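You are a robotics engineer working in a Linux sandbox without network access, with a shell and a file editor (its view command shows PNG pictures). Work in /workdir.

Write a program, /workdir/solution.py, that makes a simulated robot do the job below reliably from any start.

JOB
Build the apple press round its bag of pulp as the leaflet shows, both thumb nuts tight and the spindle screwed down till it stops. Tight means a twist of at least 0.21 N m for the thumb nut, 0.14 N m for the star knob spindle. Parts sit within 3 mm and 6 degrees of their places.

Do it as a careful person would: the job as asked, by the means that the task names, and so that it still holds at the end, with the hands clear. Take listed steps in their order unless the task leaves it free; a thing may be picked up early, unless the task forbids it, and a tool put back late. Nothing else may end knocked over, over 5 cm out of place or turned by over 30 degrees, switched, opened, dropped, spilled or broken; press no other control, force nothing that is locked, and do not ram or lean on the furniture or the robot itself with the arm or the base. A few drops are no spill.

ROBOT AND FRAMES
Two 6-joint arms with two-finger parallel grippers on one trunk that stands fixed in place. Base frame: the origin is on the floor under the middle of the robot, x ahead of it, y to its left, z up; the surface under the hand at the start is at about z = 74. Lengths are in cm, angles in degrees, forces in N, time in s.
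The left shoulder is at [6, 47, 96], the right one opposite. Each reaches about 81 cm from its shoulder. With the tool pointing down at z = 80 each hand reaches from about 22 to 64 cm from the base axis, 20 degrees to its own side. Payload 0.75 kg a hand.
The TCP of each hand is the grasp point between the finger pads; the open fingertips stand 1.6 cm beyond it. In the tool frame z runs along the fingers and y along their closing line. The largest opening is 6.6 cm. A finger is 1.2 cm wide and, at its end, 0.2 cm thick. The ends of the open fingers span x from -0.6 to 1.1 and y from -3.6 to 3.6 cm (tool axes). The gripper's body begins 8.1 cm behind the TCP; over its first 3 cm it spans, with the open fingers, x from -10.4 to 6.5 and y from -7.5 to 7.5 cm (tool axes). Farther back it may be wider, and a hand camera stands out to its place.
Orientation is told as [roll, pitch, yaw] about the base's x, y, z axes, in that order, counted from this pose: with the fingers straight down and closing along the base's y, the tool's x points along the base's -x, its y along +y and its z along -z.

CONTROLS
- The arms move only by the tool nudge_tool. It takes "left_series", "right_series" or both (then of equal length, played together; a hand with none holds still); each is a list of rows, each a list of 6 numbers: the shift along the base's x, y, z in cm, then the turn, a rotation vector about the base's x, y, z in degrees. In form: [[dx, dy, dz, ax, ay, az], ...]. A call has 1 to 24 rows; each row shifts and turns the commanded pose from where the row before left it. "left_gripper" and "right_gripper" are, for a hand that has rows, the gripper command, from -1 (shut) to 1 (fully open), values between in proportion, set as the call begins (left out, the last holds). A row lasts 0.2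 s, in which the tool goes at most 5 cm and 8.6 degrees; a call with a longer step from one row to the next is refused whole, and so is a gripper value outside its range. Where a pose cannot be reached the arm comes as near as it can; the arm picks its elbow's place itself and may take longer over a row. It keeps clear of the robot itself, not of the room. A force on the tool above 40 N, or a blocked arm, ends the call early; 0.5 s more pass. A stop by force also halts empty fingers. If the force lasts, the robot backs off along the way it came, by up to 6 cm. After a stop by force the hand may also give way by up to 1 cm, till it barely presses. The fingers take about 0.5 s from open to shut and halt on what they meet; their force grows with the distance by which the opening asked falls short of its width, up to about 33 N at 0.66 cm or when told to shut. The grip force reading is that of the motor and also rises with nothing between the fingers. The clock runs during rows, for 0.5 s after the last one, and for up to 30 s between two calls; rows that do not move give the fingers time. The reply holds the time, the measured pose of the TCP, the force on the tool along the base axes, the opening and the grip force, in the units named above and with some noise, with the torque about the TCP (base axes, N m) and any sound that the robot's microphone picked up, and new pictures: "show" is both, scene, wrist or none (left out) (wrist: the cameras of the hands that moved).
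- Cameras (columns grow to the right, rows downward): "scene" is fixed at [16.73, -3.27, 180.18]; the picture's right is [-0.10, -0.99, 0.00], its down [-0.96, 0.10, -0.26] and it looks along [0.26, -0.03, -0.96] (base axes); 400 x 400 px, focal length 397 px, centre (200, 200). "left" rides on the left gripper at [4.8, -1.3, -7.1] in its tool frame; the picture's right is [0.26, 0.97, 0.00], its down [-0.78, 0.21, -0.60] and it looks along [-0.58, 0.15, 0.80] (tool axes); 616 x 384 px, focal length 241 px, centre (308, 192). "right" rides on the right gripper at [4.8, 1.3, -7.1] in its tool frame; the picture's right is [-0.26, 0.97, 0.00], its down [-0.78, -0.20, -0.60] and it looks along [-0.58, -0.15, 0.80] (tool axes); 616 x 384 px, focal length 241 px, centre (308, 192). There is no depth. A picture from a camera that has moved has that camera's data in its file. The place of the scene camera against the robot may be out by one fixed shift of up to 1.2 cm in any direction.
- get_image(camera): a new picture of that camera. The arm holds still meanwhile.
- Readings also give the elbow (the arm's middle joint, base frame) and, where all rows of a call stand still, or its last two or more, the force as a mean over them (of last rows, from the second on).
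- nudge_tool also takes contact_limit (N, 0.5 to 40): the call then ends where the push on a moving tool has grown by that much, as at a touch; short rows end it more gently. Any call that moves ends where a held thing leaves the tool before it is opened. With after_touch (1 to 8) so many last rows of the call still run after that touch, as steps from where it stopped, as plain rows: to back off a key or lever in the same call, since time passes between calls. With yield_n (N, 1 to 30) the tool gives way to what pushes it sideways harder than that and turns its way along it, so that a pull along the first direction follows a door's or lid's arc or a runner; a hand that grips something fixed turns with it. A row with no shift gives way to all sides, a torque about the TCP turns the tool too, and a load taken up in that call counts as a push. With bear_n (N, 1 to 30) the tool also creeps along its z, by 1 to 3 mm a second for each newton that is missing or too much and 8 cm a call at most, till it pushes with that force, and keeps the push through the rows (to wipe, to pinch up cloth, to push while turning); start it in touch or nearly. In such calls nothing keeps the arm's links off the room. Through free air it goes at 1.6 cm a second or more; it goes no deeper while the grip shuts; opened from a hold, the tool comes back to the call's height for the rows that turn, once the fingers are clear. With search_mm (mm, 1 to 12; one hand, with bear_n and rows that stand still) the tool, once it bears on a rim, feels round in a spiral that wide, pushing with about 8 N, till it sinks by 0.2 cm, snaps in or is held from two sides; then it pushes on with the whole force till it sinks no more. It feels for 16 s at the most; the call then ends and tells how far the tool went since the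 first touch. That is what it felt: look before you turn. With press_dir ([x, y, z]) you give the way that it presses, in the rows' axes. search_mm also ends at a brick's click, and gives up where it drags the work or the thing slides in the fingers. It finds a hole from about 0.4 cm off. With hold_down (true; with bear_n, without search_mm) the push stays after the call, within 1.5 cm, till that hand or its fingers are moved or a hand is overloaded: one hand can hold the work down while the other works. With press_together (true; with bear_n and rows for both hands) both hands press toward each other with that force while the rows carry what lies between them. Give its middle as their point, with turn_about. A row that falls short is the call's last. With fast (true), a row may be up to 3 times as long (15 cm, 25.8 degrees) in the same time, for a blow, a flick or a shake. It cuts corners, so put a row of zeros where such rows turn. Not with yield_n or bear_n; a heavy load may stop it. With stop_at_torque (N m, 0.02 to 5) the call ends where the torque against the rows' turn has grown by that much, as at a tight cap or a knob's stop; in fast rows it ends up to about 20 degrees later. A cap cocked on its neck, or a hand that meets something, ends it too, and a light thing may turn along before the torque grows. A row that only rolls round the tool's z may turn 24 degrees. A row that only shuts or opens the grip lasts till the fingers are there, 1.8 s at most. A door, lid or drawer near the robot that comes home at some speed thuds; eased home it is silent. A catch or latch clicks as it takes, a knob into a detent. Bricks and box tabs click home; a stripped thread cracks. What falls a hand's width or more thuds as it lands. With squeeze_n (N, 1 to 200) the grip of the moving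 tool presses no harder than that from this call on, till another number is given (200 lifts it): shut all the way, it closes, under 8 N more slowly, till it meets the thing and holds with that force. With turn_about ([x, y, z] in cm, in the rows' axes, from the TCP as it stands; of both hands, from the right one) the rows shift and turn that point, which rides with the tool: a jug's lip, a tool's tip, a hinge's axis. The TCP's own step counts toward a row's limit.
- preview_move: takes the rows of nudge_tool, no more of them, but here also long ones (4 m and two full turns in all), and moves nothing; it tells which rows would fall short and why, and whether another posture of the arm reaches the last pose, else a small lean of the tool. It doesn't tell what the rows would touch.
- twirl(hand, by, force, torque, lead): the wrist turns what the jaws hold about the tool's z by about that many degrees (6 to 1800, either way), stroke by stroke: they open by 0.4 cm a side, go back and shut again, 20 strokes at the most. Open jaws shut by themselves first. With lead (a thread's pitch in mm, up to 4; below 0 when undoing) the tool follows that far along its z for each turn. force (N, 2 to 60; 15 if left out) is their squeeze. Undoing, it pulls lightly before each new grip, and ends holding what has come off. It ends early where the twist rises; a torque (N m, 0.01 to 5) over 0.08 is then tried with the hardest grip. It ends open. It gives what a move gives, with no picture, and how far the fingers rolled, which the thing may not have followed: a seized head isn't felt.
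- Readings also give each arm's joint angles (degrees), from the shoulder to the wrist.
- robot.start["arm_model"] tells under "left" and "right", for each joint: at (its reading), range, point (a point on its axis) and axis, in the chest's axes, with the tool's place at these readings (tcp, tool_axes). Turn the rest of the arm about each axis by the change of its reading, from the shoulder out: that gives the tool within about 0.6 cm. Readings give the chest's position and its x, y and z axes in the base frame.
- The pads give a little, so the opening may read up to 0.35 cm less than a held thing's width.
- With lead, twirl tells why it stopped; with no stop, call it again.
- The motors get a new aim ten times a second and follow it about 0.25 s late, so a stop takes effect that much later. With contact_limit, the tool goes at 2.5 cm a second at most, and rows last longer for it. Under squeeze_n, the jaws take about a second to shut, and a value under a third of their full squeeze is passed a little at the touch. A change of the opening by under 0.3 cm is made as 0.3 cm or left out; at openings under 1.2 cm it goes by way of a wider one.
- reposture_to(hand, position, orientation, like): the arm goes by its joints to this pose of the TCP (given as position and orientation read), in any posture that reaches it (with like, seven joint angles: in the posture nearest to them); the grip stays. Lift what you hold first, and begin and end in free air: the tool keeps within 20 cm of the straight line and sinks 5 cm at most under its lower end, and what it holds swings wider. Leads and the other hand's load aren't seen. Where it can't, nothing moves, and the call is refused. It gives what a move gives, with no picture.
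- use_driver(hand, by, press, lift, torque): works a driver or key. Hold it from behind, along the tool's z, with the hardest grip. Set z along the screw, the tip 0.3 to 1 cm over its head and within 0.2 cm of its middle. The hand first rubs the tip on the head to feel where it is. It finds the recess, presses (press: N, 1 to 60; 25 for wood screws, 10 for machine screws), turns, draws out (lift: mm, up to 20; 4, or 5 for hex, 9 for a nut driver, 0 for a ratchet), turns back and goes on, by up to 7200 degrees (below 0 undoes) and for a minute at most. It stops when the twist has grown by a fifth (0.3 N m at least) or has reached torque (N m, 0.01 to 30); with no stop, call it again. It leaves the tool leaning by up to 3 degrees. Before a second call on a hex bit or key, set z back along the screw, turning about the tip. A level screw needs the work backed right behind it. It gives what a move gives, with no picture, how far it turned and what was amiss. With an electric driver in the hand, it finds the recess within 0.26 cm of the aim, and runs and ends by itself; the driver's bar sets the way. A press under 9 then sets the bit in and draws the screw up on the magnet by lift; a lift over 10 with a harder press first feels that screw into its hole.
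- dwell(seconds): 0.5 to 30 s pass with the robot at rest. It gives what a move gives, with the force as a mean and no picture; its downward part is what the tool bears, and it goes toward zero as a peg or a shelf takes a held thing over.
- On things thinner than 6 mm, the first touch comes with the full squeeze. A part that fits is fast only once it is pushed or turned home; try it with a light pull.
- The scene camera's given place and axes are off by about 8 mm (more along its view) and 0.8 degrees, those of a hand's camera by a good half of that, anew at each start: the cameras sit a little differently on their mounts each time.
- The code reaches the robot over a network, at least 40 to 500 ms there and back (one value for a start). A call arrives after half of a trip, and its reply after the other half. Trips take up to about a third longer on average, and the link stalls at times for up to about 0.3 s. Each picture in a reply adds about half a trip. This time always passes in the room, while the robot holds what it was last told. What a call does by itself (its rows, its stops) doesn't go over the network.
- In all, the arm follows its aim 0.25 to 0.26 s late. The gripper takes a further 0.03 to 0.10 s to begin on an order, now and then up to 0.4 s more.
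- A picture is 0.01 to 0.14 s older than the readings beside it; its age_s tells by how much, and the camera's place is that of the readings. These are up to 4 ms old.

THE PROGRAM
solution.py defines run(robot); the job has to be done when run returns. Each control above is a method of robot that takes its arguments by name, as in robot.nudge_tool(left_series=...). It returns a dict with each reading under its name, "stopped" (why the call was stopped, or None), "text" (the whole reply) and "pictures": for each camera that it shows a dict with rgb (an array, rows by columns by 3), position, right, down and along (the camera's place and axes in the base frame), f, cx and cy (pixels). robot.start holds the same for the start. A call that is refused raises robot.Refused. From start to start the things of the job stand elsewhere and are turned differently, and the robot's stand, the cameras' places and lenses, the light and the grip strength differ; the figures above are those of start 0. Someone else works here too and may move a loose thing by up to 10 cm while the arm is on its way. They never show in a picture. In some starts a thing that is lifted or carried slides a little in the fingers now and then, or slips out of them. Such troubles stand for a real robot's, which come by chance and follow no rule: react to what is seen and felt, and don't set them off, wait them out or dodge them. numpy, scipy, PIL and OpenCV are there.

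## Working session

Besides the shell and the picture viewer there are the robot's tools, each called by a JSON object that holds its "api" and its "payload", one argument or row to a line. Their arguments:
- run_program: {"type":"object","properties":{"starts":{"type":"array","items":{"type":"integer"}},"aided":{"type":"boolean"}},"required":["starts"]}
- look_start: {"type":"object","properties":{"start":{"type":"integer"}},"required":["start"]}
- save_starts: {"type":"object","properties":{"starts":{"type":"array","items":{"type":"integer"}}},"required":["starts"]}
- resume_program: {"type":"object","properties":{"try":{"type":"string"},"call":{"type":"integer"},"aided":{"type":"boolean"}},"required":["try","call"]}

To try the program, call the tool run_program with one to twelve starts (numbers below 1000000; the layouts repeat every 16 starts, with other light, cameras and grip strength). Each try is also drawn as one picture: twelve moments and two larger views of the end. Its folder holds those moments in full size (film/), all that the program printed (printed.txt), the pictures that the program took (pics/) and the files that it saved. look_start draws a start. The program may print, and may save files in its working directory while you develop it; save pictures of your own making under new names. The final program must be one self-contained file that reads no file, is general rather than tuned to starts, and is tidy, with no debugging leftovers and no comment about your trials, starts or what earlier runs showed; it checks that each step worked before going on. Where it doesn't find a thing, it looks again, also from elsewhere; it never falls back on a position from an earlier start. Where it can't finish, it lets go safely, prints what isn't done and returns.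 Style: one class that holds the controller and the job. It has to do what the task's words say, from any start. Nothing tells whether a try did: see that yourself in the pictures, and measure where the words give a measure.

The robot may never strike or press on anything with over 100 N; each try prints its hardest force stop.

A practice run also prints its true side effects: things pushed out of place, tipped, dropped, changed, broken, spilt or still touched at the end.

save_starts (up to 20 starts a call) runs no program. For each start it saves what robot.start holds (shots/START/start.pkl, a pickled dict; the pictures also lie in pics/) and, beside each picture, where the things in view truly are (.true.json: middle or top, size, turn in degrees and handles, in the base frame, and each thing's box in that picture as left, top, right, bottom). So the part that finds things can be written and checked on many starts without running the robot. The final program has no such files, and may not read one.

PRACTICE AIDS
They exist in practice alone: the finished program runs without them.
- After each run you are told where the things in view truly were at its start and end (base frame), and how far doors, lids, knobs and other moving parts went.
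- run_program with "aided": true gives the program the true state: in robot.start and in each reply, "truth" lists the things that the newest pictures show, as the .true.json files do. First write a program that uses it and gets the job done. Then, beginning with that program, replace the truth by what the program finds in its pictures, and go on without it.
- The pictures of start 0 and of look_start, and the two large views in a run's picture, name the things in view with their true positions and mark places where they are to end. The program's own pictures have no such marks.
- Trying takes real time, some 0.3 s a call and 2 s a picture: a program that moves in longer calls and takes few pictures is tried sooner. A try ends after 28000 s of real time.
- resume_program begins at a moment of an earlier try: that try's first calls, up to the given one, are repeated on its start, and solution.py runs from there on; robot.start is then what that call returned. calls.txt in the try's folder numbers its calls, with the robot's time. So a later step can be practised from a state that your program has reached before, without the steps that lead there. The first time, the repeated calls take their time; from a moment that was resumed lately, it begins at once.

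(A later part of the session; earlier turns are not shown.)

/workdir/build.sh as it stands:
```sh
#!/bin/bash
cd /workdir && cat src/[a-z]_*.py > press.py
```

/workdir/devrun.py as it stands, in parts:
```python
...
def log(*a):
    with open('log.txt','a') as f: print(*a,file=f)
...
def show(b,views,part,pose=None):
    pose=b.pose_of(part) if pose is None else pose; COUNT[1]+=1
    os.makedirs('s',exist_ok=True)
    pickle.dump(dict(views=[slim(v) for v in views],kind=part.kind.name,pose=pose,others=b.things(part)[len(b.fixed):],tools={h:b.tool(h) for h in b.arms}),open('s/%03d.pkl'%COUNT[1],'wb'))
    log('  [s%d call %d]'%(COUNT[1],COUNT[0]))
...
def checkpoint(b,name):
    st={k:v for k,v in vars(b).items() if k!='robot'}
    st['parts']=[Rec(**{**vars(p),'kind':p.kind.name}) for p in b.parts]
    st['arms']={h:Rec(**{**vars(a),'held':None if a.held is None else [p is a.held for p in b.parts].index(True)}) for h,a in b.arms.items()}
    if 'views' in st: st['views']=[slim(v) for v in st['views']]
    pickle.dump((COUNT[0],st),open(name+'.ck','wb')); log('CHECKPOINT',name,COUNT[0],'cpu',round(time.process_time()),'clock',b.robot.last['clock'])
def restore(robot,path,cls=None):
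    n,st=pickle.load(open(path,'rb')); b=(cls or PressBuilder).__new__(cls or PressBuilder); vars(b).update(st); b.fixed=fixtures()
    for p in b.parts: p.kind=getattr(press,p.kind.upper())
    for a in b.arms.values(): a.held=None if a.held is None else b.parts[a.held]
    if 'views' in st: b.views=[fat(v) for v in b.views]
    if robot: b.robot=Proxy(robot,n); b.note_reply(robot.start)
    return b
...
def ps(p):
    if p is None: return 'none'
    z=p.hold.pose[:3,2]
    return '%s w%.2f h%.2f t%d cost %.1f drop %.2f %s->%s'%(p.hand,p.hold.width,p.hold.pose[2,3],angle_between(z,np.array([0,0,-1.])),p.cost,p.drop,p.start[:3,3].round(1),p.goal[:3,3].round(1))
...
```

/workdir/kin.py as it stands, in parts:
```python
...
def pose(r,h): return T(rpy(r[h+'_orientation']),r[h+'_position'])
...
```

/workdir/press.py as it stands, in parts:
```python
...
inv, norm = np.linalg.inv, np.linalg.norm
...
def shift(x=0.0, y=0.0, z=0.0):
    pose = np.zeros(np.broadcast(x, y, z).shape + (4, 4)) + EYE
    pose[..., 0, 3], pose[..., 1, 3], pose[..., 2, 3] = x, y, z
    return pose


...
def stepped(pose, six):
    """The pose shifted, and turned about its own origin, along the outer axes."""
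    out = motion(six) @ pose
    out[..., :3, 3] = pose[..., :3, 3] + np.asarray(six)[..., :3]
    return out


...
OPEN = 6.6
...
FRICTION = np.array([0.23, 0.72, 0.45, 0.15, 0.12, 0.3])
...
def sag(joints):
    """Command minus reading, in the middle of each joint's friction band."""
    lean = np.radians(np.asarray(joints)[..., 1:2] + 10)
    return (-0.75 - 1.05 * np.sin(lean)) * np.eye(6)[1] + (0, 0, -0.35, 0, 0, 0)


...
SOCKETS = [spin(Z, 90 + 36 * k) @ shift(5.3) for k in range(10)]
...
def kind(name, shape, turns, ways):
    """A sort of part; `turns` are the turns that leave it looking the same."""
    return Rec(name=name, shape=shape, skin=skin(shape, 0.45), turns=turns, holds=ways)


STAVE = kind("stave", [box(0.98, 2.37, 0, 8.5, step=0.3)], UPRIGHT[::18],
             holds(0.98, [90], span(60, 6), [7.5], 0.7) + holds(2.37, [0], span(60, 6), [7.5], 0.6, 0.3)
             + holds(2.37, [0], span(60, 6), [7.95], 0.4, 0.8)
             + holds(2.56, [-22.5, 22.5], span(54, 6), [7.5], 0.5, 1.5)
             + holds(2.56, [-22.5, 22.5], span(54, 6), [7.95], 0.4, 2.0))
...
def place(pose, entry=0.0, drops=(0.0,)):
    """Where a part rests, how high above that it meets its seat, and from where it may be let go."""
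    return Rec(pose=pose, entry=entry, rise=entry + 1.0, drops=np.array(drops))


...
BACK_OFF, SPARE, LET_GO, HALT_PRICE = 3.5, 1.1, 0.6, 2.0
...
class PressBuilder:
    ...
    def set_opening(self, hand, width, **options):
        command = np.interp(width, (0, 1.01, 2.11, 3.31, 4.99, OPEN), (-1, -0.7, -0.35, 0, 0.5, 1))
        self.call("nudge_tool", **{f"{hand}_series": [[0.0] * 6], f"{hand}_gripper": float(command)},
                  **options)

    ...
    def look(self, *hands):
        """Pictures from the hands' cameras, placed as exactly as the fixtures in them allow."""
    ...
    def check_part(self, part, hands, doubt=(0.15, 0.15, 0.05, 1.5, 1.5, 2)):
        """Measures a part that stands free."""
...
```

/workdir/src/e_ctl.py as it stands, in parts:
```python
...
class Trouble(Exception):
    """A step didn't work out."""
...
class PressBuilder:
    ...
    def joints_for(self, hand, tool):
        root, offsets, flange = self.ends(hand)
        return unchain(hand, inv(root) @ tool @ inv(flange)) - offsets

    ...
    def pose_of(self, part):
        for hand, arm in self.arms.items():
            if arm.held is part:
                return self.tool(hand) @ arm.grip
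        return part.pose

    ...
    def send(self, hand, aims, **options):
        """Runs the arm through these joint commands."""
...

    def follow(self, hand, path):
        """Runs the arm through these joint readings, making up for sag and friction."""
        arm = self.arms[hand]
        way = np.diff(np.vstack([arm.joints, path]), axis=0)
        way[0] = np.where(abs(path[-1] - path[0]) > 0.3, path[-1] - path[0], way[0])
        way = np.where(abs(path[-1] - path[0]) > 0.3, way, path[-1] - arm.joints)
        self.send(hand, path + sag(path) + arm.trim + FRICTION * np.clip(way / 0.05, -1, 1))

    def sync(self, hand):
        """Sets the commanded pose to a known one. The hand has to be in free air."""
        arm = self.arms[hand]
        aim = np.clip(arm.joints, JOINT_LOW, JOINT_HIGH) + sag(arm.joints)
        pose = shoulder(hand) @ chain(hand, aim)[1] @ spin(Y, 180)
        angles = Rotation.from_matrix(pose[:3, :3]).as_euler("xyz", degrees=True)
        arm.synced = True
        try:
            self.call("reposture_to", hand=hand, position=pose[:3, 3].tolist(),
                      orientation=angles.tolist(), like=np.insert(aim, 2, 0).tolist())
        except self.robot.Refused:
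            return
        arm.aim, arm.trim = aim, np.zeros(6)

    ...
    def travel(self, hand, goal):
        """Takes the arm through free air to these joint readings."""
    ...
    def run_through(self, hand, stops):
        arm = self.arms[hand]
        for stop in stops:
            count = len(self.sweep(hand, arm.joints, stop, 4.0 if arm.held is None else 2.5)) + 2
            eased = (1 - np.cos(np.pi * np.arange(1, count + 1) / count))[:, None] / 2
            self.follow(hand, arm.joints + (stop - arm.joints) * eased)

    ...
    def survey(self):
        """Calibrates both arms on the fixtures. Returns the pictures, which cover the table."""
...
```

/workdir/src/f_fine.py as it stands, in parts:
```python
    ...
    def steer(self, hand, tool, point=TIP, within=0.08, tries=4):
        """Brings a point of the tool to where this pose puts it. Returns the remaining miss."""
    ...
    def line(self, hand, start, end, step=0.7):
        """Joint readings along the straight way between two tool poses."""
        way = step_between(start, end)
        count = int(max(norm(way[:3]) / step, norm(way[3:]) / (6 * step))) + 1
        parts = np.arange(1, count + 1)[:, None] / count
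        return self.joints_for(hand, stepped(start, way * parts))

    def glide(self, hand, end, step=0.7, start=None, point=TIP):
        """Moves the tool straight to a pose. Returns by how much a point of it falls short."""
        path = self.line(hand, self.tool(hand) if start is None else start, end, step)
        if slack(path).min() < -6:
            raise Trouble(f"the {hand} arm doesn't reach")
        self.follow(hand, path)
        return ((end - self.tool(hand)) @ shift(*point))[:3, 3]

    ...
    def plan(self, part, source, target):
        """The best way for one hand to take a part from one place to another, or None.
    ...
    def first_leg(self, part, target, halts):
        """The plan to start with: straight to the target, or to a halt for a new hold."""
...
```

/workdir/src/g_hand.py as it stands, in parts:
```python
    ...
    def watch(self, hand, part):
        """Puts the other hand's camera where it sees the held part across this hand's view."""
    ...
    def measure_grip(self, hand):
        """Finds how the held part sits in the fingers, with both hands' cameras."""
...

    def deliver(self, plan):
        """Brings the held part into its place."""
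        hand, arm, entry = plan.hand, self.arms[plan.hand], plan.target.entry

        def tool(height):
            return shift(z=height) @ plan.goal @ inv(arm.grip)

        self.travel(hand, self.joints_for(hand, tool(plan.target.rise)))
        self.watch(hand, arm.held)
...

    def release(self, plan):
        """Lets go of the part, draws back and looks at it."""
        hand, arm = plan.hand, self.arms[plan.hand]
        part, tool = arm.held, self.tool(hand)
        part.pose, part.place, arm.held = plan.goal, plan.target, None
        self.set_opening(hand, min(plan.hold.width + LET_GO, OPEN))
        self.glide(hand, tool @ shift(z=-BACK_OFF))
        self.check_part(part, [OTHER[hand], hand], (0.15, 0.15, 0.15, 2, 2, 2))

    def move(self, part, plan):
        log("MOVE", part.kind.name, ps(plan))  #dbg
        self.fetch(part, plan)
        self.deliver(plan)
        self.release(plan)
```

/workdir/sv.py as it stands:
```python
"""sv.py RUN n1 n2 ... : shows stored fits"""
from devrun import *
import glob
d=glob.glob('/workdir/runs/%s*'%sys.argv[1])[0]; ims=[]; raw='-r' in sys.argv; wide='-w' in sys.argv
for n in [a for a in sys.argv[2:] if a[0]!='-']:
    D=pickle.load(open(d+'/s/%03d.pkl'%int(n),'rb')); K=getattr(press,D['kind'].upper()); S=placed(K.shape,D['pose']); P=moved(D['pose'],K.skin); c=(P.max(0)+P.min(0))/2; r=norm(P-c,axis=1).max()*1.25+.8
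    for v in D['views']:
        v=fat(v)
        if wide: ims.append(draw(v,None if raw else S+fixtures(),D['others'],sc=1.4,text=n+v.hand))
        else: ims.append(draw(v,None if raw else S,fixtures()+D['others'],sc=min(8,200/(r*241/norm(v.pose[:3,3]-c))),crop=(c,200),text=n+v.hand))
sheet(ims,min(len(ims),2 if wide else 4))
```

```bash
cd /workdir && python - <<'E'
s=open('src/e_ctl.py').read()
a=s.index('    def follow('); b=s.index('    def sync(')
s=s[:a]+'''    def follow(self, hand, path):
        """Runs the arm on from path[0] through these readings, making up for sag and friction."""
        arm, way = self.arms[hand], np.diff(path, axis=0)
        idle = abs(way).max(0) < 0.12 * abs(way).max()
        push = np.clip(np.where(idle, (path[-1] - arm.joints) / 0.1, way / 0.02), -1, 1)
        self.send(hand, path[1:] + sag(path[1:]) + arm.trim + FRICTION * push)

'''+s[b:]
s=s.replace('eased = (1 - np.cos(np.pi * np.arange(1, count + 1) / count))[:, None] / 2','eased = (1 - np.cos(np.linspace(0, np.pi, count + 1)))[:, None] / 2')
open('src/e_ctl.py','w').write(s)
s=open('src/f_fine.py').read()
s=s.replace('''        parts = np.arange(1, count + 1)[:, None] / count
        return self.joints_for(hand, stepped(start, way * parts))''','''        return self.joints_for(hand, stepped(start, way * np.linspace(0, 1, count + 1)[:, None]))''')
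open('src/f_fine.py','w').write(s)
s=open('src/g_hand.py').read()
a=s.index('    def deliver('); b=s.index('    def release(')
s=s[:a]+'''    def carrying(self, plan, height):
        """The tool pose that has the held part this high over its goal."""
        return shift(z=height) @ plan.goal @ inv(self.arms[plan.hand].grip)

    def peck(self, plan):
        """Lowers the held part into its seat, aiming anew where it lands on the rim."""
        hand, entry, foot = plan.hand, plan.target.entry, self.arms[plan.hand].grip[:3, 3]
        above, inside = [self.carrying(plan, h) for h in (entry + 0.5, max(entry - 0.7, plan.drop))]
        lead = np.zeros(3)
        self.steer(hand, above, foot)
        for _ in range(4):
            short = self.glide(hand, shift(*lead) @ inside, 0.3, shift(*lead) @ above, foot) - lead
            log("enter", lead, short, self.arms[hand].force)  #dbg
            if short[Z] > -0.3:
                return True
            lead += 0.6 * short * (1, 1, 0)
            self.glide(hand, shift(*lead) @ above)
        return False

    def seat(self, plan):
        """Takes a part that has entered its seat all the way down. Tells whether it is there."""
        hand, arm = plan.hand, self.arms[plan.hand]
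        for press in (0.05, 0.25):
            height = (self.pose_of(arm.held) - plan.goal)[Z, 3]
            if height > plan.drop + 0.1:
                self.glide(hand, self.carrying(plan, plan.drop - press), 0.5, self.carrying(plan, height))
            self.measure_grip(hand)
            miss = (self.pose_of(arm.held) - plan.goal)[:3, 3]
            log("seat", miss, arm.force)  #dbg
            if miss[Z] < plan.drop + 0.22:
                return norm(miss[:2]) < 0.3
        return False

    def deliver(self, plan):
        """Brings the held part into its place."""
        hand, arm, entry = plan.hand, self.arms[plan.hand], plan.target.entry
        self.travel(hand, self.joints_for(hand, self.carrying(plan, plan.target.rise)))
        self.watch(hand, arm.held)
        for _ in range(4):
            self.steer(hand, self.carrying(plan, entry + 0.8), arm.grip[:3, 3], 0.2)
            self.measure_grip(hand)
            if self.peck(plan) and self.seat(plan):
                return
            self.glide(hand, self.carrying(plan, plan.target.rise), 0.5)
            self.sync(hand)
        raise Trouble(f"the {arm.held.kind.name} doesn't go in")

'''+s[b:]
open('src/g_hand.py','w').write(s)
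E
./build.sh; cat > solution.py <<'E'
import sys; sys.path.insert(0,'/workdir')
from devrun import *
@guard
def run(robot):
    b=restore(robot,'/workdir/runs/014_start0/survey.ck')
    for p in b.parts: p.place=place(p.pose,1.42 if p.kind is STAVE else 0.5)
    socks=[place(SOCKETS[k]@shift(z=3.5),1.2,(0,.4,.7)) for k in (7,8,6,9,5,0,4,1,3,2)]
    left=sorted(b.parts[:10],key=lambda p:(-p.pose[0,3],-p.pose[1,3]))
    while socks:
        for S in socks:
            for p in left:
                pl=b.first_leg(p,S,[x for x in socks[::-1] if x is not S][:4])
                if pl: break
            if pl: break
        b.move(p,pl)
        if pl.target is not S: b.move(p,b.plan(p,p.place,S))
        socks=[x for x in socks if x is not S]; left=[x for x in left if x is not p]
        checkpoint(b,'stave%d'%len(left))
E
```

```text
(no output)
```

{"api": "resume_program", "payload": {
  "try": "014_start0",
  "call": 61
}}

```text
start 0: the program ran to its end; ended at 989 s after 567 calls; force stops 0; side effects: none; picture: runs/022_start0/film.png
truly, at the start (base frame, cm): stave middle [56.5, 26.0, 79.1], turned -90.0 degrees; stave middle [56.5, 20.2, 79.1], turned -90.0 degrees; stave middle [56.5, 14.4, 79.1], turned -90.0 degrees; stave middle [56.5, 8.6, 79.1], turned -90.0 degrees; stave middle [48.0, 26.0, 79.1], turned -90.0 degrees; stave middle [48.0, 20.2, 79.1], turned -90.0 degrees; stave middle [48.0, 14.4, 79.1], turned -90.0 degrees; stave middle [48.0, 8.6, 79.1], turned -90.0 degrees; stave middle [39.5, 26.0, 79.1], turned -90.0 degrees; stave middle [39.5, 20.2, 79.1], turned -90.0 degrees; steel hoop middle [32.5, -29.8, 75.8], turned 12.0 degrees; apple pulp bag middle [41.0, -44.1, 78.9], turned -95.0 degrees; pressing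 plate middle [50.5, -27.0, 76.8], turned -90.0 degrees; cross beam middle [58.5, -34.0, 76.9], turned -90.0 degrees; black sleeve middle [31.5, 12.4, 76.7], turned 36.0 degrees; black sleeve middle [27.7, -2.3, 74.8], turned -91.0 degrees
truly, at the end (base frame, cm): stave middle [53.0, -9.7, 81.7], turned -109.0 degrees; stave middle [53.1, -6.4, 81.7], turned -70.0 degrees; stave middle [51.1, -12.3, 81.7], turned -144.0 degrees; stave middle [51.1, -3.8, 81.7], turned -36.0 degrees; stave middle [48.1, -13.2, 81.7], turned 179.0 degrees; stave middle [48.0, -2.7, 81.7], turned 0.0 degrees; stave middle [44.9, -12.2, 81.7], turned -36.0 degrees; stave middle [44.9, -3.7, 81.7], turned -144.0 degrees; stave middle [43.0, -9.6, 81.7], turned -71.0 degrees; stave middle [42.9, -6.3, 81.7], turned 72.0 degrees; steel hoop middle [32.5, -29.8, 75.8], turned 13.0 degrees; apple pulp bag middle [41.0, -44.1, 78.9], turned -95.0 degrees; pressing plate middle [50.5, -27.0, 76.8], turned -90.0 degrees; cross beam middle [58.5, -34.0, 76.9], turned -90.0 degrees; black sleeve middle [31.5, 12.4, 76.7], turned 36.0 degrees; black sleeve middle [27.7, -2.3, 74.8], turned -91.0 degrees
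```

```bash
cd /workdir && ./lg 1000 | grep -v -e '^  fix' -e '^  \[' -e '^lift' -e '^watch' | cut -c1-120
```

```text
/workdir/runs/022_start0
MOVE stave left w2.37 h8.42 t36 cost 6.8 drop 0.00 [ 8.5 34.   0.8]->[-5.   1.6  3.5]
part [ 0.02 -0.    0.02 -0.09 -0.05 -0.45] 0.79 91
at [-0.04 -0.12 -0.06] [ 0.02 -0.04  0.01] shut 2.26 2.37 [-0.07  0.01 -0.03]
grip [ 0.01 -0.01 -0.08  0.19 -0.91  0.35] 0.83 196
enter [0. 0. 0.] [-0.03 -0.02  0.02] [-0.9  3.4  1.2]
grip [-0.    0.03  0.03 -0.01  1.01 -0.36] 0.79 150
seat [-0.11  0.07 -0.03] [ 0.4 -0.1  1.9]
part [-0.04  0.01 -0.02 -0.29 -0.33 -0.01] 0.85 184
MOVE stave right w2.37 h8.47 t24 cost 2.0 drop 0.00 [-5.   1.6  3.5]->[ 5.  -1.6  3.5]
part [-0.07  0.07  0.02 -0.17 -0.39  0.5 ] 0.86 93
at [ 0.15  0.02 -0.02] [ 0.02 -0.05  0.01] shut 2.26 2.37 [-0.04 -0.02 -0.  ]
grip [-0.33 -0.06  0.13  0.52  3.1   0.7 ] 0.68 176
enter [0. 0. 0.] [-0.17 -0.08 -0.68] [1.  2.3 8. ]
enter [-0.1  -0.05  0.  ] [-0.01 -0.   -0.28] [3.  1.8 2.8]
grip [ 0.39 -0.   -0.07 -0.54 -5.23 -0.7 ] 0.7 157
seat [ 0.39 -0.04  0.17] [1.2 2.1 3.5]
grip [-0.02  0.02  0.02 -0.51  0.12 -1.37] 0.65 183
enter [0. 0. 0.] [-0.26  0.01 -0.22] [2.  1.  3.2]
grip [-0.02  0.   -0.02 -0.33  0.19 -1.19] 0.67 152
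seat [ 0.27 -0.09  0.17] [1.9 1.1 2.4]
part [ 0.12 -0.02 -0.08  0.05 -0.81  1.48] 0.72 167
CHECKPOINT stave9 150 cpu 7 clock 248.4
MOVE stave left w2.37 h8.42 t36 cost 8.8 drop 0.00 [ 8.5 28.2  0.8]->[-5.   1.6  3.5]
part [ 0.03 -0.01  0.01  0.15 -0.04 -0.  ] 0.86 89
at [ 0.03 -0.07 -0.  ] [ 0.03 -0.07 -0.  ] shut 2.26 2.37 [ 0.1   0.15 -0.01]
grip [-0.09  0.14  0.   -0.19 -0.67 -0.31] 0.81 191
enter [0. 0. 0.] [-0.05 -0.04 -0.02] [-0.1  0.   2.8]
grip [-0.02  0.01  0.03 -0.03  0.96 -0.1 ] 0.81 151
seat [-0.09  0.08 -0.03] [ 0.1 -1.4  3.3]
part [-0.03 -0.03 -0.03 -0.16 -0.41 -0.56] 0.8 179
MOVE stave right w2.37 h9.10 t24 cost 4.3 drop 0.70 [-5.   1.6  3.5]->[5.  1.6 3.5]
part [-0.07  0.02  0.01 -0.13 -0.39  0.18] 0.84 93
at [ 0.09 -0.05 -0.06] [ 0.07 -0.03  0.01] shut 2.3 2.37 [-0.02  0.01 -0.01]
grip [ 0.01 -0.03  0.03 -0.46 -0.96  1.25] 0.79 184
enter [0. 0. 0.] [ 0.06 -0.02 -0.09] [1.3 1.  2. ]
grip [-0.1   0.01 -0.1  -0.45  0.17 -0.53] 0.77 164
seat [0.02 0.   0.86] [1.3 1.  2. ]
part [ 0.01 -0.01 -0.03  0.16  0.03  0.76] 0.83 178
CHECKPOINT stave8 218 cpu 14 clock 357.3
MOVE stave left w2.37 h8.42 t36 cost 5.1 drop 0.00 [ 8.5 22.4  0.8]->[-5.   1.6  3.5]
part [ 0.06 -0.03 -0.   -0.05 -0.21 -0.1 ] 0.87 89
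at [ 0.1  -0.02  0.03] [ 0.04 -0.    0.02] shut 2.26 2.37 [-0.05  0.03 -0.03]
grip [-0.05 -0.01 -0.09 -0.18 -0.95 -0.06] 0.8 194
enter [0. 0. 0.] [-0.02 -0.01 -0.06] [ 1.7 -3.3  3.7]
grip [-0.01  0.03  0.06  0.04  0.96 -0.1 ] 0.84 151
seat [-0.09  0.06 -0.02] [ 0.2 -0.6  2.5]
part [-0.03 -0.01 -0.02 -0.19 -0.38 -0.52] 0.8 184
MOVE stave right w0.98 h8.37 t6 cost 0.7 drop 0.00 [-5.   1.6  3.5]->[ 3.1 -4.3  3.5]
part [-0.19  0.01 -0.    0.08  0.81 -1.1 ] 0.61 93
at [-0.    0.03 -0.28] [0.06 0.08 0.02] shut 0.9 0.98 [-0.03 -0.01  0.05]
grip [-0.02  0.03  0.15  0.17 -0.8  -0.1 ] 0.71 177
enter [0. 0. 0.] [-0.03 -0.03 -0.21] [1.2 1.6 2.8]
grip [-0.03  0.02 -0.12  0.66 -0.05 -0.51] 0.65 147
seat [ 0.09 -0.06  0.19] [1.2 2.  2.3]
part [ 0.03 -0.02  0.04  0.28 -0.31 -0.46] 0.72 172
CHECKPOINT stave7 291 cpu 19 clock 464.9
MOVE stave left w2.56 h8.53 t30 cost 9.0 drop 0.00 [ 8.5 16.6  0.8]->[-5.   1.6  3.5]
part [ 0.08  0.   -0.02 -0.01 -0.3   0.28] 0.87 89
at [-0.03 -0.02 -0.07] [-0.03 -0.02 -0.07] shut 2.46 2.56 [ 0.11 -0.06  0.11]
grip [-0.02 -0.03 -0.05  0.13 -1.02  0.47] 0.79 173
enter [0. 0. 0.] [-0.02 -0.05 -0.06] [ 0.7 -1.6  2.3]
grip [-0.01  0.    0.01  0.05 -0.06  0.14] 0.8 141
seat [-0.03  0.02  0.1 ] [ 0.9 -1.8  2. ]
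part [-0.01 -0.01 -0.03 -0.22 -0.43  0.09] 0.8 167
MOVE stave right w2.37 h9.10 t24 cost 4.2 drop 0.70 [-5.   1.6  3.5]->[3.1 4.3 3.5]
part [-0.08  0.04  0.02 -0.09 -0.36  0.38] 0.85 93
at [ 0.06  0.07 -0.  ] [-0.03 -0.01 -0.01] shut 2.26 2.37 [0.07 0.06 0.04]
grip [ 0.1   0.08  0.18  0.12 -1.19  0.19] 0.77 194
enter [0. 0. 0.] [ 0.07 -0.13 -0.18] [2.5 1.  2.4]
grip [-0.03  0.02  0.07 -0.07  0.36 -0.62] 0.75 167
seat [-0.01 -0.06  0.51] [2.6 1.2 1.3]
part [-0.02 -0.1  -0.   -0.17 -0.03  0.24] 0.78 180
CHECKPOINT stave6 360 cpu 24 clock 570.1
MOVE stave left w2.37 h9.10 t24 cost 5.8 drop 0.00 [ 0.  34.   0.8]->[-3.1  4.3  3.5]
part [ 0.04  0.    0.   -0.01 -0.14 -0.01] 0.89 90
at [ 0.1  -0.02 -0.09] [-0.06 -0.02 -0.05] shut 2.26 2.37 [0.03 0.17 0.04]
grip [-0.04  0.15 -0.07  0.25 -0.1  -0.8 ] 0.78 183
enter [0. 0. 0.] [ 0.03  0.04 -0.06] [ 1.3 -2.4  1.7]
grip [ 0.03 -0.02 -0.05  0.18 -0.44  0.51] 0.81 153
seat [-0.08 -0.03  0.16] [ 1.7 -2.5  2.2]
part [-0.06 -0.01 -0.03 -0.05 -0.13 -0.62] 0.78 177
MOVE stave right w0.98 h8.38 t12 cost 1.5 drop 0.00 [-3.1  4.3  3.5]->[-0.  -5.3  3.5]
part [-0.07  0.05 -0.    0.16  0.1  -0.04] 0.74 93
at [ 0.02 -0.13 -0.29] [ 0.06  0.05 -0.09] shut 0.9 0.98 [-0.05 -0.03  0.09]
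grip [ 0.04 -0.02  0.03 -0.15 -0.07 -0.75] 0.84 181
enter [0. 0. 0.] [-0.   -0.06 -0.09] [0.7 0.5 2.8]
grip [-0.    0.04  0.05 -0.18  0.82  0.48] 0.79 148
seat [-0.03  0.08 -0.06] [0.9 1.5 2.5]
part [ 0.05  0.06 -0.04  0.07  0.    0.1 ] 0.83 171
CHECKPOINT stave5 432 cpu 30 clock 680.8
MOVE stave left w0.98 h7.88 t48 cost 3.0 drop 0.00 [ 0.  28.2  0.8]->[0.  5.3 3.5]
part [ 0.04 -0.01  0.   -0.03 -0.3   0.3 ] 0.86 90
at [ 0.12 -0.03 -0.09] [ 0.04 -0.01 -0.01] shut 0.9 0.98 [-0.   -0.    0.03]
grip [ 0.02  0.   -0.02  0.98  0.12 -0.06] 0.8 132
enter [0. 0. 0.] [-0.2   0.05 -0.61] [-0.6 -1.5  5.2]
enter [-0.12  0.03  0.  ] [-0.01 -0.15 -0.33] [-2.3  6.4  3. ]
enter [-0.12 -0.06  0.  ] [-0.06  0.   -0.59] [ 0.7 -1.2  3.9]
enter [-0.16 -0.06  0.  ] [-0.06 -0.05 -0.36] [ 1.2 -1.7  2.2]
grip [-0.01 -0.    0.01 -0.11  0.18 -0.08] 0.78 133
enter [0. 0. 0.] [-0.04 -0.07 -0.18] [-0.4 -1.9  2.9]
grip [ 0.03  0.01 -0.   -0.12 -0.26  0.03] 0.83 115
seat [-0.06  0.02  0.11] [0.2 0.5 2.4]
part [-0.05  0.01 -0.02  0.34 -0.1  -0.31] 0.83 175
CHECKPOINT stave4 486 cpu 33 clock 766.1
MOVE stave left w0.98 h7.88 t48 cost 3.3 drop 0.00 [ 0.  22.4  0.8]->[-3.1 -4.3  3.5]
part [ 0.03 -0.01  0.01 -0.04 -0.25  0.17] 0.84 90
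at [-0.04 -0.09 -0.19] [-0.1   0.08 -0.19] shut 0.9 0.98 [ 0.01 -0.09  0.18]
grip [ 0.01  0.    0.01  0.66  0.2  -0.07] 0.78 135
enter [0. 0. 0.] [-0.04 -0.11 -0.13] [-0.5 -1.4  2. ]
grip [ 0.03  0.01 -0.02 -0.49  0.32 -0.51] 0.72 121
seat [ 0.01 -0.01  0.04] [ 0.8 -0.8  1.9]
part [ 0.    0.04 -0.08  0.07 -0.11  1.12] 0.79 166
CHECKPOINT stave3 523 cpu 36 clock 831.3
MOVE stave left w2.37 h9.03 t36 cost 4.8 drop 0.40 [ 0.  16.6  0.8]->[-3.1  4.3  3.5]
part [ 0.05 -0.01 -0.   -0.01 -0.3   0.25] 0.85 89
at [ 0.11 -0.05 -0.08] [-0.01 -0.02 -0.13] shut 2.26 2.37 [0.01 0.04 0.13]
grip [ 0.03 -0.01 -0.14  0.38 -0.97 -0.07] 0.78 183
enter [0. 0. 0.] [-0.02 -0.01 -0.01] [ 0.7 -1.   1.5]
grip [-0.08  0.01  0.05  0.11  1.77 -0.2 ] 0.81 156
seat [-0.13  0.16  0.32] [ 1.  -1.8  2.2]
part [-0.07  0.07 -0.02 -0.21 -0.06 -0.23] 0.85 182
CHECKPOINT stave2 559 cpu 38 clock 881.6
MOVE stave left w0.98 h8.36 t30 cost 3.6 drop 0.00 [-8.5 34.   0.8]->[-5.  -1.6  3.5]
part [-0.03 -0.04 -0.01 -0.05  0.3   0.11] 0.78 90
at [-0.14 -0.01 -0.25] [ 0.01 -0.05 -0.04] shut 0.9 0.98 [-0.04  0.03  0.03]
grip [-0.07 -0.04  0.07  0.34  0.33  0.57] 0.7 188
enter [0. 0. 0.] [-0.    0.06 -0.12] [-0.6  1.   1.1]
grip [ 0.01 -0.    0.    0.12 -0.    0.19] 0.78 156
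seat [-0.01 -0.02  0.14] [ 1.3 -3.2  1. ]
part [-0.02 -0.05 -0.05 -0.38 -0.04 -0.23] 0.78 178
CHECKPOINT stave1 593 cpu 41 clock 933.0
MOVE stave left w2.37 h8.73 t36 cost 4.7 drop 0.00 [-8.5 28.2  0.8]->[-5.   1.6  3.5]
part [ 0.03 -0.05  0.   -0.32 -0.33  0.47] 0.88 90
at [-0.06 -0.06 -0.14] [ 0.01 -0.08  0.06] shut 2.3 2.37 [-0.04  0.08 -0.06]
grip [-0.01  0.1  -0.01 -0.24 -0.14 -0.38] 0.85 99
enter [0. 0. 0.] [ 0.03 -0.01 -0.11] [ 0.4 -1.1  2.8]
grip [ 0.01 -0.02 -0.05 -0.07  0.04 -0.15] 0.86 78
seat [-0.08 -0.03  0.08] [-0.6 -1.4  2.3]
part [-0.04  0.04  0.01 -0.19  0.09  0.37] 0.87 137
CHECKPOINT stave0 628 cpu 43 clock 988.8
END calls 628 wall 405 cpu 43
```

```bash
cd /workdir && tail -2 runs/022_start0/calls.txt; cat > solution.py <<'E'
import sys; sys.path.insert(0,'/workdir')
from devrun import *
@guard
def run(robot):
    b=restore(robot,'/workdir/runs/022_start0/stave0.ck')
    for k,T in ((10,place(shift(z=10.6),1.4)),(11,place(shift(z=3.5),8.9)),(12,place(shift(z=11.5),0.9))):
        p=b.parts[k]
        b.move(p,b.plan(p,p.place,T))
        checkpoint(b,p.kind.name)
E
cat > t7.py <<'E'
from devrun import *
b=restore(None,'runs/022_start0/stave0.ck')
for k,T in ((10,place(shift(z=10.6),1.4)),(11,place(shift(z=3.5),8.9)),(12,place(shift(z=11.5),0.9))):
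    p=b.parts[k]; pl=b.plan(p,p.place,T); print(ps(pl))
    p.pose=T.pose
E
python t7.py
```

```text
627 988.9 s get_image
628 989.4 s get_image
right w1.85 h2.15 t0 cost 1.1 drop 0.00 [-15.5 -21.8   0.8]->[ 0.   0.  10.6]
right w2.20 h8.18 t12 cost 0.9 drop 0.00 [ -7.  -36.2   0.8]->[0.  0.  3.5]
right w4.00 h3.68 t12 cost 0.7 drop 0.00 [  2.5 -19.    0.8]->[ 0.   0.  11.5]
```

{"api": "resume_program", "payload": {
  "try": "022_start0",
  "call": 628
}}

```text
start 0: the program ran to its end; ended at 1004 s after 9 calls; force stops 0; side effects: none; picture: runs/023_start0/film.png
truly, at the start (base frame, cm): stave middle [56.5, 26.0, 79.1], turned -90.0 degrees; stave middle [56.5, 20.2, 79.1], turned -90.0 degrees; stave middle [56.5, 14.4, 79.1], turned -90.0 degrees; stave middle [56.5, 8.6, 79.1], turned -90.0 degrees; stave middle [48.0, 26.0, 79.1], turned -90.0 degrees; stave middle [48.0, 20.2, 79.1], turned -90.0 degrees; stave middle [48.0, 14.4, 79.1], turned -90.0 degrees; stave middle [48.0, 8.6, 79.1], turned -90.0 degrees; stave middle [39.5, 26.0, 79.1], turned -90.0 degrees; stave middle [39.5, 20.2, 79.1], turned -90.0 degrees; steel hoop middle [32.5, -29.8, 75.8], turned 12.0 degrees; apple pulp bag middle [41.0, -44.1, 78.9], turned -95.0 degrees; pressing plate middle [50.5, -27.0, 76.8], turned -90.0 degrees; cross beam middle [58.5, -34.0, 76.9], turned -90.0 degrees; black sleeve middle [31.5, 12.4, 76.7], turned 36.0 degrees; black sleeve middle [27.7, -2.3, 74.8], turned -91.0 degrees
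truly, at the end (base frame, cm): stave middle [53.0, -9.7, 81.7], turned -109.0 degrees; stave middle [53.0, -6.4, 81.7], turned -73.0 degrees; stave middle [51.1, -12.3, 81.7], turned -144.0 degrees; stave middle [51.1, -3.7, 81.7], turned -37.0 degrees; stave middle [47.9, -13.3, 81.7], turned 179.0 degrees; stave middle [48.0, -2.7, 81.7], turned -1.0 degrees; stave middle [44.9, -12.3, 81.7], turned -37.0 degrees; stave middle [44.8, -3.7, 81.7], turned -144.0 degrees; stave middle [43.0, -9.6, 81.7], turned -72.0 degrees; stave middle [42.9, -6.3, 81.7], turned 72.0 degrees; steel hoop middle [32.5, -29.9, 75.8], turned 12.0 degrees; apple pulp bag middle [41.0, -44.1, 78.9], turned -95.0 degrees; pressing plate middle [50.5, -27.0, 76.8], turned -90.0 degrees; cross beam middle [58.5, -34.0, 76.9], turned -90.0 degrees; black sleeve middle [31.5, 12.4, 76.7], turned 36.0 degrees; black sleeve middle [27.7, -2.3, 74.8], turned -91.0 degrees
```

```bash
cd /workdir && ./lg 1000 | grep -v -e '^  fix' | cut -c1-150
```

```text
/workdir/runs/023_start0
MOVE hoop right w1.85 h2.15 t0 cost 1.1 drop 0.00 [-15.5 -21.8   0.8]->[ 0.   0.  10.6]
part [ 0.01 -0.   -0.03 -0.3  -0.13  0.  ] 0.66 155
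  [s1 call 632]
at [-0.02 -0.01 -0.08] [-0.02 -0.01 -0.08] shut 1.72 1.85 [-0.04  0.    0.03]
  ! 637 nudge_tool stopped in row 3 (right hand): the held thing left the tool; the commanded pose is now the measured one {'stopped in row 3 (right h
Traceback (most recent call last):
  File "/workdir/devrun.py", line 44, in run
    try: f(robot)
         ~^^^^^^^
  File "solution.py", line 8, in run
    b.move(p,b.plan(p,p.place,T))
    ~~~~~~^^^^^^^^^^^^^^^^^^^^^^^
  File "/workdir/press.py", line 1249, in move
    self.fetch(part, plan)
    ~~~~~~~~~~^^^^^^^^^^^^
  File "/workdir/press.py", line 1188, in fetch
    short = self.glide(hand, shift(z=part.place.rise) @ tool, 0.5)
  File "/workdir/press.py", line 1034, in glide
    self.follow(hand, path)
    ~~~~~~~~~~~^^^^^^^^^^^^
  File "/workdir/press.py", line 734, in follow
    self.send(hand, path[1:] + sag(path[1:]) + arm.trim + FRICTION * push)
    ~~~~~~~~~^^^^^^^^^^^^^^^^^^^^^^^^^^^^^^^^^^^^^^^^^^^^^^^^^^^^^^^^^^^^^
  File "/workdir/press.py", line 725, in send
    raise Trouble(f"the {hand} arm stopped short: {reply['stopped']}")
press.Trouble: the right arm stopped short: stopped in row 3 (right hand): the held thing left the tool; the commanded pose is now the measured one

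END calls 637 wall 6 cpu 1
```

```bash
cd /workdir && python sv.py 023 1 -w; ls runs/023_start0/film
```

```text
00_120s.png
01_141s.png
02_180s.png
03_215s.png
04_273s.png
05_325s.png
06_408s.png
07_478s.png
08_595s.png
09_699s.png
10_869s.png
11_1004s.png
```

View /workdir/v/m.png

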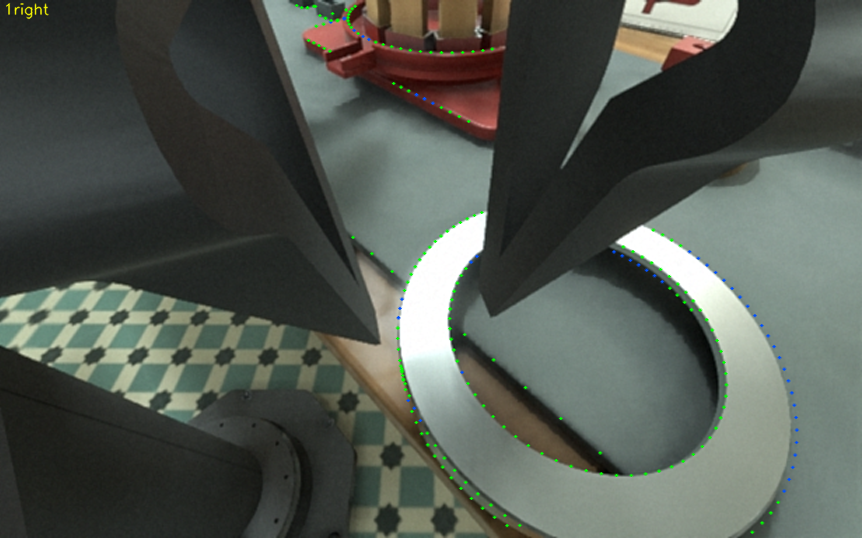

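View /workdir/runs/023_start0/film.png

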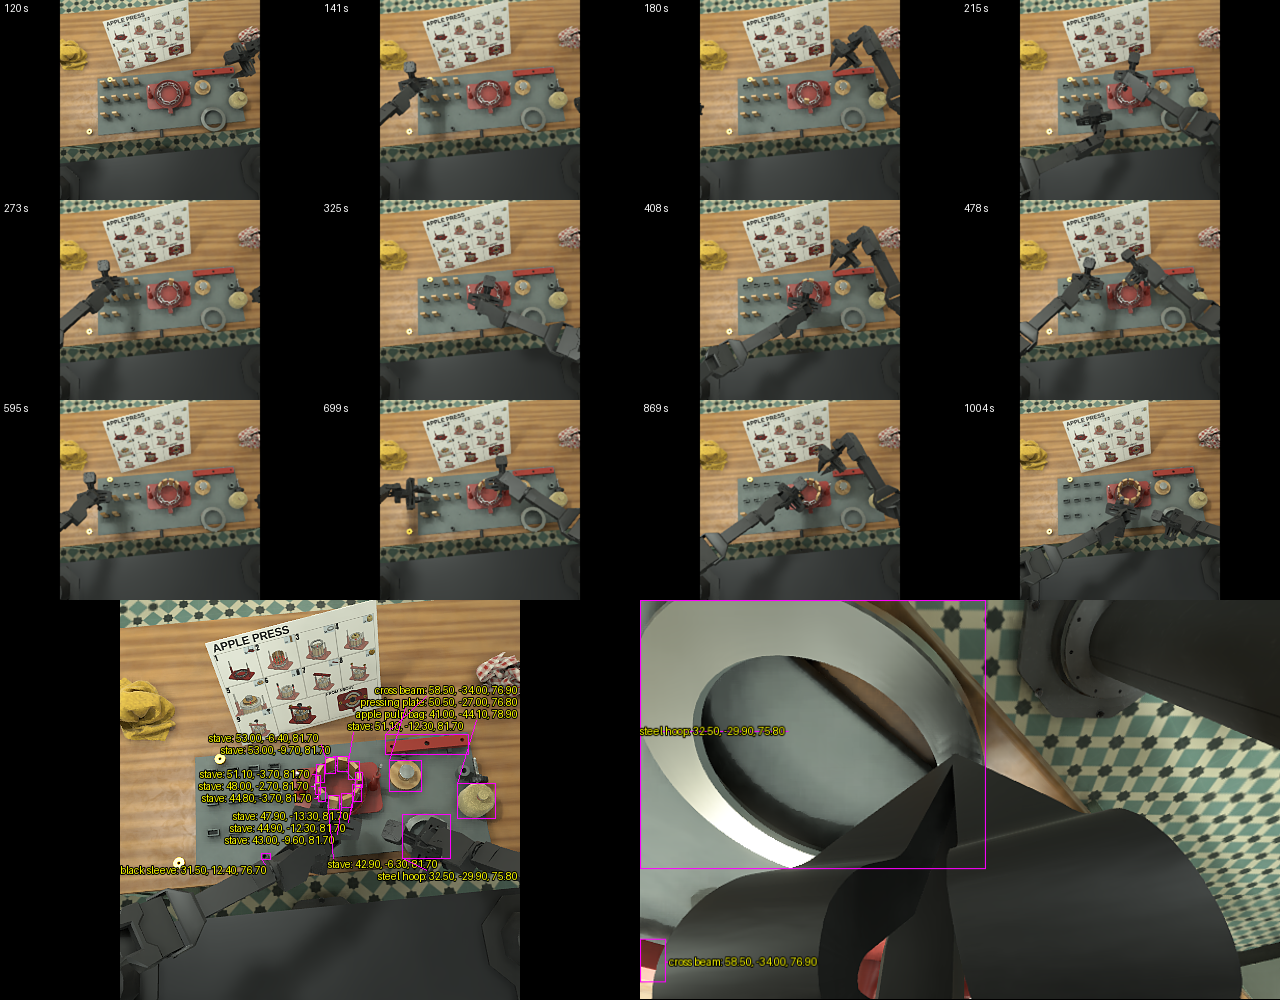

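```bash
cd /workdir && cat > solution.py <<'E'
import sys; sys.path.insert(0,'/workdir')
from devrun import *
@guard
def run(robot):
    b=restore(robot,'/workdir/runs/022_start0/stave0.ck')
    part=b.parts[10]; plan=b.plan(part,part.place,place(shift(z=10.6),1.4))
    hand, arm, hold = plan.hand, b.arms[plan.hand], plan.hold
    part.pose = plan.start
    b.set_opening(hand, min(hold.width + SPARE, OPEN))
    b.travel(hand, b.joints_for(hand, part.pose @ hold.pose @ shift(z=-BACK_OFF)))
    part.steady=False
    b.watch(hand,part)
    b.check_part(part, ['left',hand], (0.15, 0.15, 0.03, 1, 1, 1))
    tool = part.pose @ hold.pose
    b.steer(hand, tool @ shift(z=-2.5), within=0.1); b.glide(hand, tool); b.steer(hand, tool, within=0.08, tries=3)
    show(b,b.look('left','right'),part)
    b.set_opening(hand, 0); log(arm.width,arm.force,arm.torque)
    show(b,b.look('left','right'),part)
    for k in range(1,5):
        try: b.glide(hand, shift(z=.4*k) @ tool, 0.2)
        except Trouble as e: log(e)
        log(k,arm.width,arm.force,arm.torque,(b.tool(hand)-tool)[:3,3])
        show(b,b.look('left','right'),part)
E
```

```text
(no output)
```

{"api": "resume_program", "payload": {
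  "try": "022_start0",
  "call": 628
}}

```text
start 0: the program ran to its end; ended at 1019 s after 29 calls; force stops 0; side effects: press hoop is still touched; picture: runs/024_start0/film.png
truly, at the start (base frame, cm): stave middle [56.5, 26.0, 79.1], turned -90.0 degrees; stave middle [56.5, 20.2, 79.1], turned -90.0 degrees; stave middle [56.5, 14.4, 79.1], turned -90.0 degrees; stave middle [56.5, 8.6, 79.1], turned -90.0 degrees; stave middle [48.0, 26.0, 79.1], turned -90.0 degrees; stave middle [48.0, 20.2, 79.1], turned -90.0 degrees; stave middle [48.0, 14.4, 79.1], turned -90.0 degrees; stave middle [48.0, 8.6, 79.1], turned -90.0 degrees; stave middle [39.5, 26.0, 79.1], turned -90.0 degrees; stave middle [39.5, 20.2, 79.1], turned -90.0 degrees; steel hoop middle [32.5, -29.8, 75.8], turned 12.0 degrees; apple pulp bag middle [41.0, -44.1, 78.9], turned -95.0 degrees; pressing plate middle [50.5, -27.0, 76.8], turned -90.0 degrees; cross beam middle [58.5, -34.0, 76.9], turned -90.0 degrees; black sleeve middle [31.5, 12.4, 76.7], turned 36.0 degrees; black sleeve middle [27.7, -2.3, 74.8], turned -91.0 degrees
truly, at the end (base frame, cm): stave middle [53.0, -9.7, 81.7], turned -109.0 degrees; stave middle [53.0, -6.4, 81.7], turned -73.0 degrees; stave middle [51.1, -12.3, 81.7], turned -144.0 degrees; stave middle [51.1, -3.7, 81.7], turned -37.0 degrees; stave middle [47.9, -13.3, 81.7], turned 179.0 degrees; stave middle [48.0, -2.7, 81.7], turned -1.0 degrees; stave middle [44.9, -12.3, 81.7], turned -37.0 degrees; stave middle [44.8, -3.7, 81.7], turned -144.0 degrees; stave middle [43.0, -9.6, 81.7], turned -72.0 degrees; stave middle [42.9, -6.3, 81.7], turned 72.0 degrees; steel hoop middle [32.5, -30.0, 77.5], turned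 11.0 degrees; apple pulp bag middle [41.0, -44.1, 78.9], turned -95.0 degrees; pressing plate middle [50.5, -27.0, 76.8], turned -90.0 degrees; cross beam middle [58.5, -34.0, 76.9], turned -90.0 degrees; thumb nut middle [32.4, 35.2, 74.8], turned 23.0 degrees; thumb nut middle [60.1, 23.5, 75.7], turned 80.0 degrees
```

```bash
cd /workdir && ./lg 1000 | grep -v -e '^  fix' | cut -c1-150; python sv.py 024 2 3 4 6 -r
```

```text
/workdir/runs/024_start0
watch namespace(cost=np.float64(3.565412176982617), index=np.int64(218)) (array([  1.77, -28.94,  -7.71]), np.float64(0.2296924342791203))
part [ 0.02 -0.   -0.02  0.26 -0.19  0.  ] 0.72 397
  [s1 call 636]
  [s2 call 642]
1.72 [-2.4 -2.2  5.2] [-0.01  0.1  -0.07]
  [s3 call 645]
1 1.72 [ 1.2  0.8 -4.9] [0.   0.12 0.  ] [-0.08 -0.11  0.49]
  [s4 call 648]
2 1.72 [ 0.2  1.1 -4.7] [0.06 0.02 0.04] [-0.1  -0.05  0.84]
  [s5 call 651]
3 1.72 [-0.8 -1.8 -5.3] [0.1  0.   0.03] [-0.04 -0.05  1.29]
  [s6 call 654]
4 1.72 [ 3.6  2.9 -5. ] [ 0.03 -0.02  0.03] [-0.09  0.04  1.77]
  [s7 call 657]
END calls 657 wall 15 cpu 2
```

View /workdir/v/m.png

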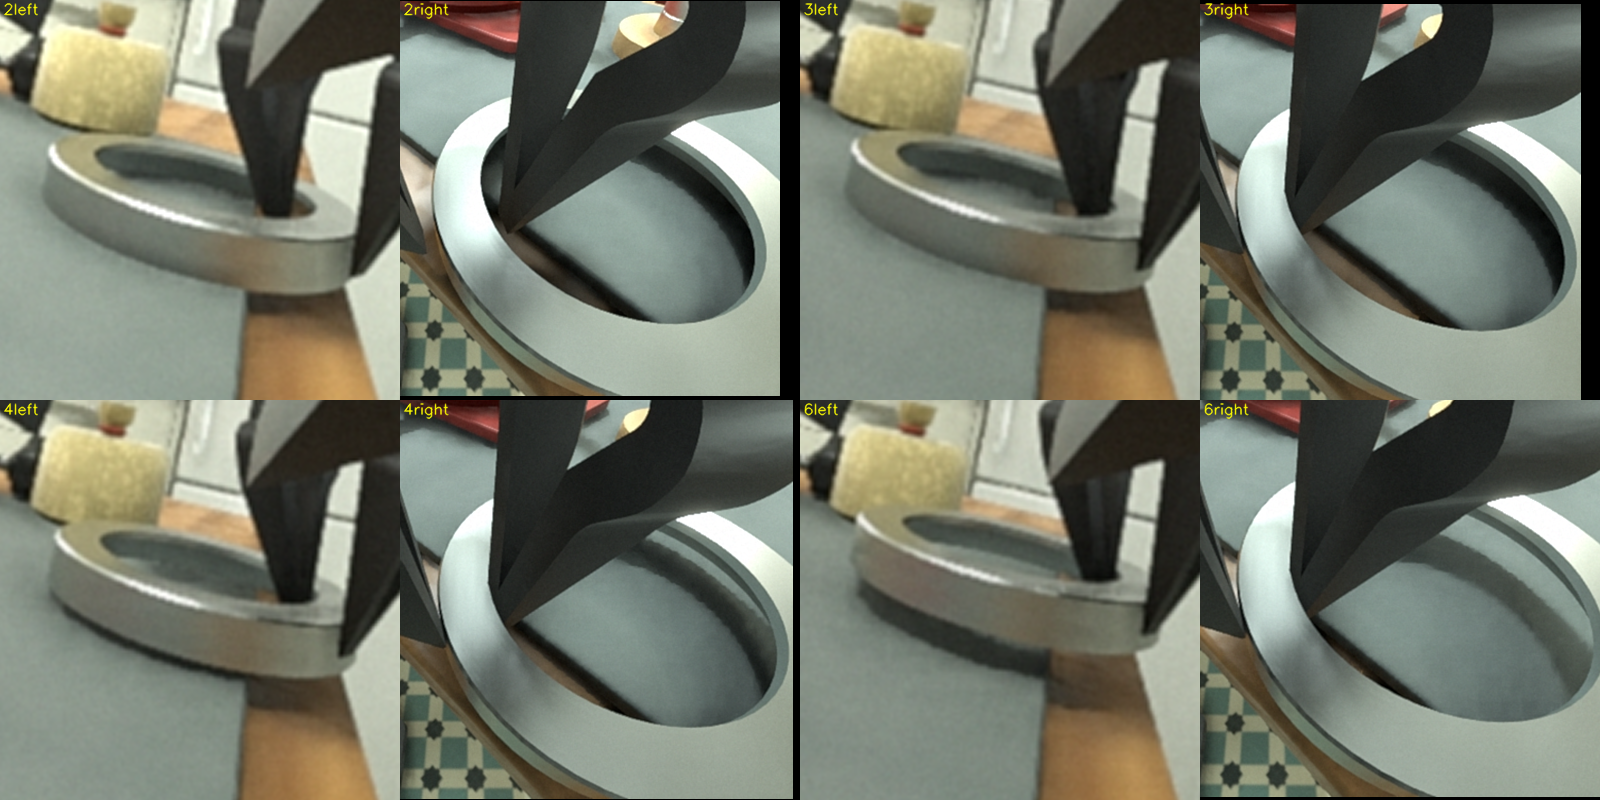

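```bash
cd /workdir && cat > solution.py <<'E'
import sys; sys.path.insert(0,'/workdir')
from devrun import *
@guard
def run(robot):
    b=restore(robot,'/workdir/runs/022_start0/stave0.ck')
    for k,T in ((10,place(shift(z=10.6),1.4)),(11,place(shift(z=3.5),8.9)),(12,place(shift(z=11.5),0.9))):
        p=b.parts[k]
        for _ in range(2):
            pl=b.plan(p,p.place,T)
            try: b.move(p,pl); break
            except Trouble as e:
                log(e)
                if 'left the tool' not in str(e): raise
                b.arms[pl.hand].held=None
        checkpoint(b,p.kind.name)
E
```

```text
(no output)
```

{"api": "resume_program", "payload": {
  "try": "022_start0",
  "call": 628
}}

```text
start 0: the program ran to its end; ended at 1144 s after 99 calls; force stops 0; side effects: none; picture: runs/025_start0/film.png
truly, at the start (base frame, cm): stave middle [56.5, 26.0, 79.1], turned -90.0 degrees; stave middle [56.5, 20.2, 79.1], turned -90.0 degrees; stave middle [56.5, 14.4, 79.1], turned -90.0 degrees; stave middle [56.5, 8.6, 79.1], turned -90.0 degrees; stave middle [48.0, 26.0, 79.1], turned -90.0 degrees; stave middle [48.0, 20.2, 79.1], turned -90.0 degrees; stave middle [48.0, 14.4, 79.1], turned -90.0 degrees; stave middle [48.0, 8.6, 79.1], turned -90.0 degrees; stave middle [39.5, 26.0, 79.1], turned -90.0 degrees; stave middle [39.5, 20.2, 79.1], turned -90.0 degrees; steel hoop middle [32.5, -29.8, 75.8], turned 12.0 degrees; apple pulp bag middle [41.0, -44.1, 78.9], turned -95.0 degrees; pressing plate middle [50.5, -27.0, 76.8], turned -90.0 degrees; cross beam middle [58.5, -34.0, 76.9], turned -90.0 degrees; black sleeve middle [31.5, 12.4, 76.7], turned 36.0 degrees; black sleeve middle [27.7, -2.3, 74.8],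 turned -91.0 degrees
truly, at the end (base frame, cm): stave middle [53.0, -9.7, 81.7], turned -109.0 degrees; stave middle [53.0, -6.4, 81.7], turned -73.0 degrees; stave middle [51.1, -12.3, 81.7], turned -144.0 degrees; stave middle [51.1, -3.7, 81.7], turned -37.0 degrees; stave middle [48.0, -2.7, 81.7], turned -1.0 degrees; stave middle [44.9, -12.3, 81.7], turned -37.0 degrees; stave middle [44.8, -3.7, 81.7], turned -144.0 degrees; stave middle [43.0, -9.6, 81.7], turned -72.0 degrees; stave middle [42.9, -6.3, 81.7], turned 72.0 degrees; steel hoop middle [48.0, -8.0, 85.5], turned 42.0 degrees; apple pulp bag middle [48.0, -8.1, 81.5], turned -54.0 degrees; pressing plate middle [48.2, -8.0, 85.2], turned -70.0 degrees; cross beam middle [58.5, -34.0, 76.9], turned -90.0 degrees; black sleeve middle [31.5, 12.4, 76.7], turned 36.0 degrees; black sleeve middle [27.7, -2.3, 74.8], turned -91.0 degrees; thumb nut middle [32.4, 35.2, 74.8], turned 23.0 degrees
```

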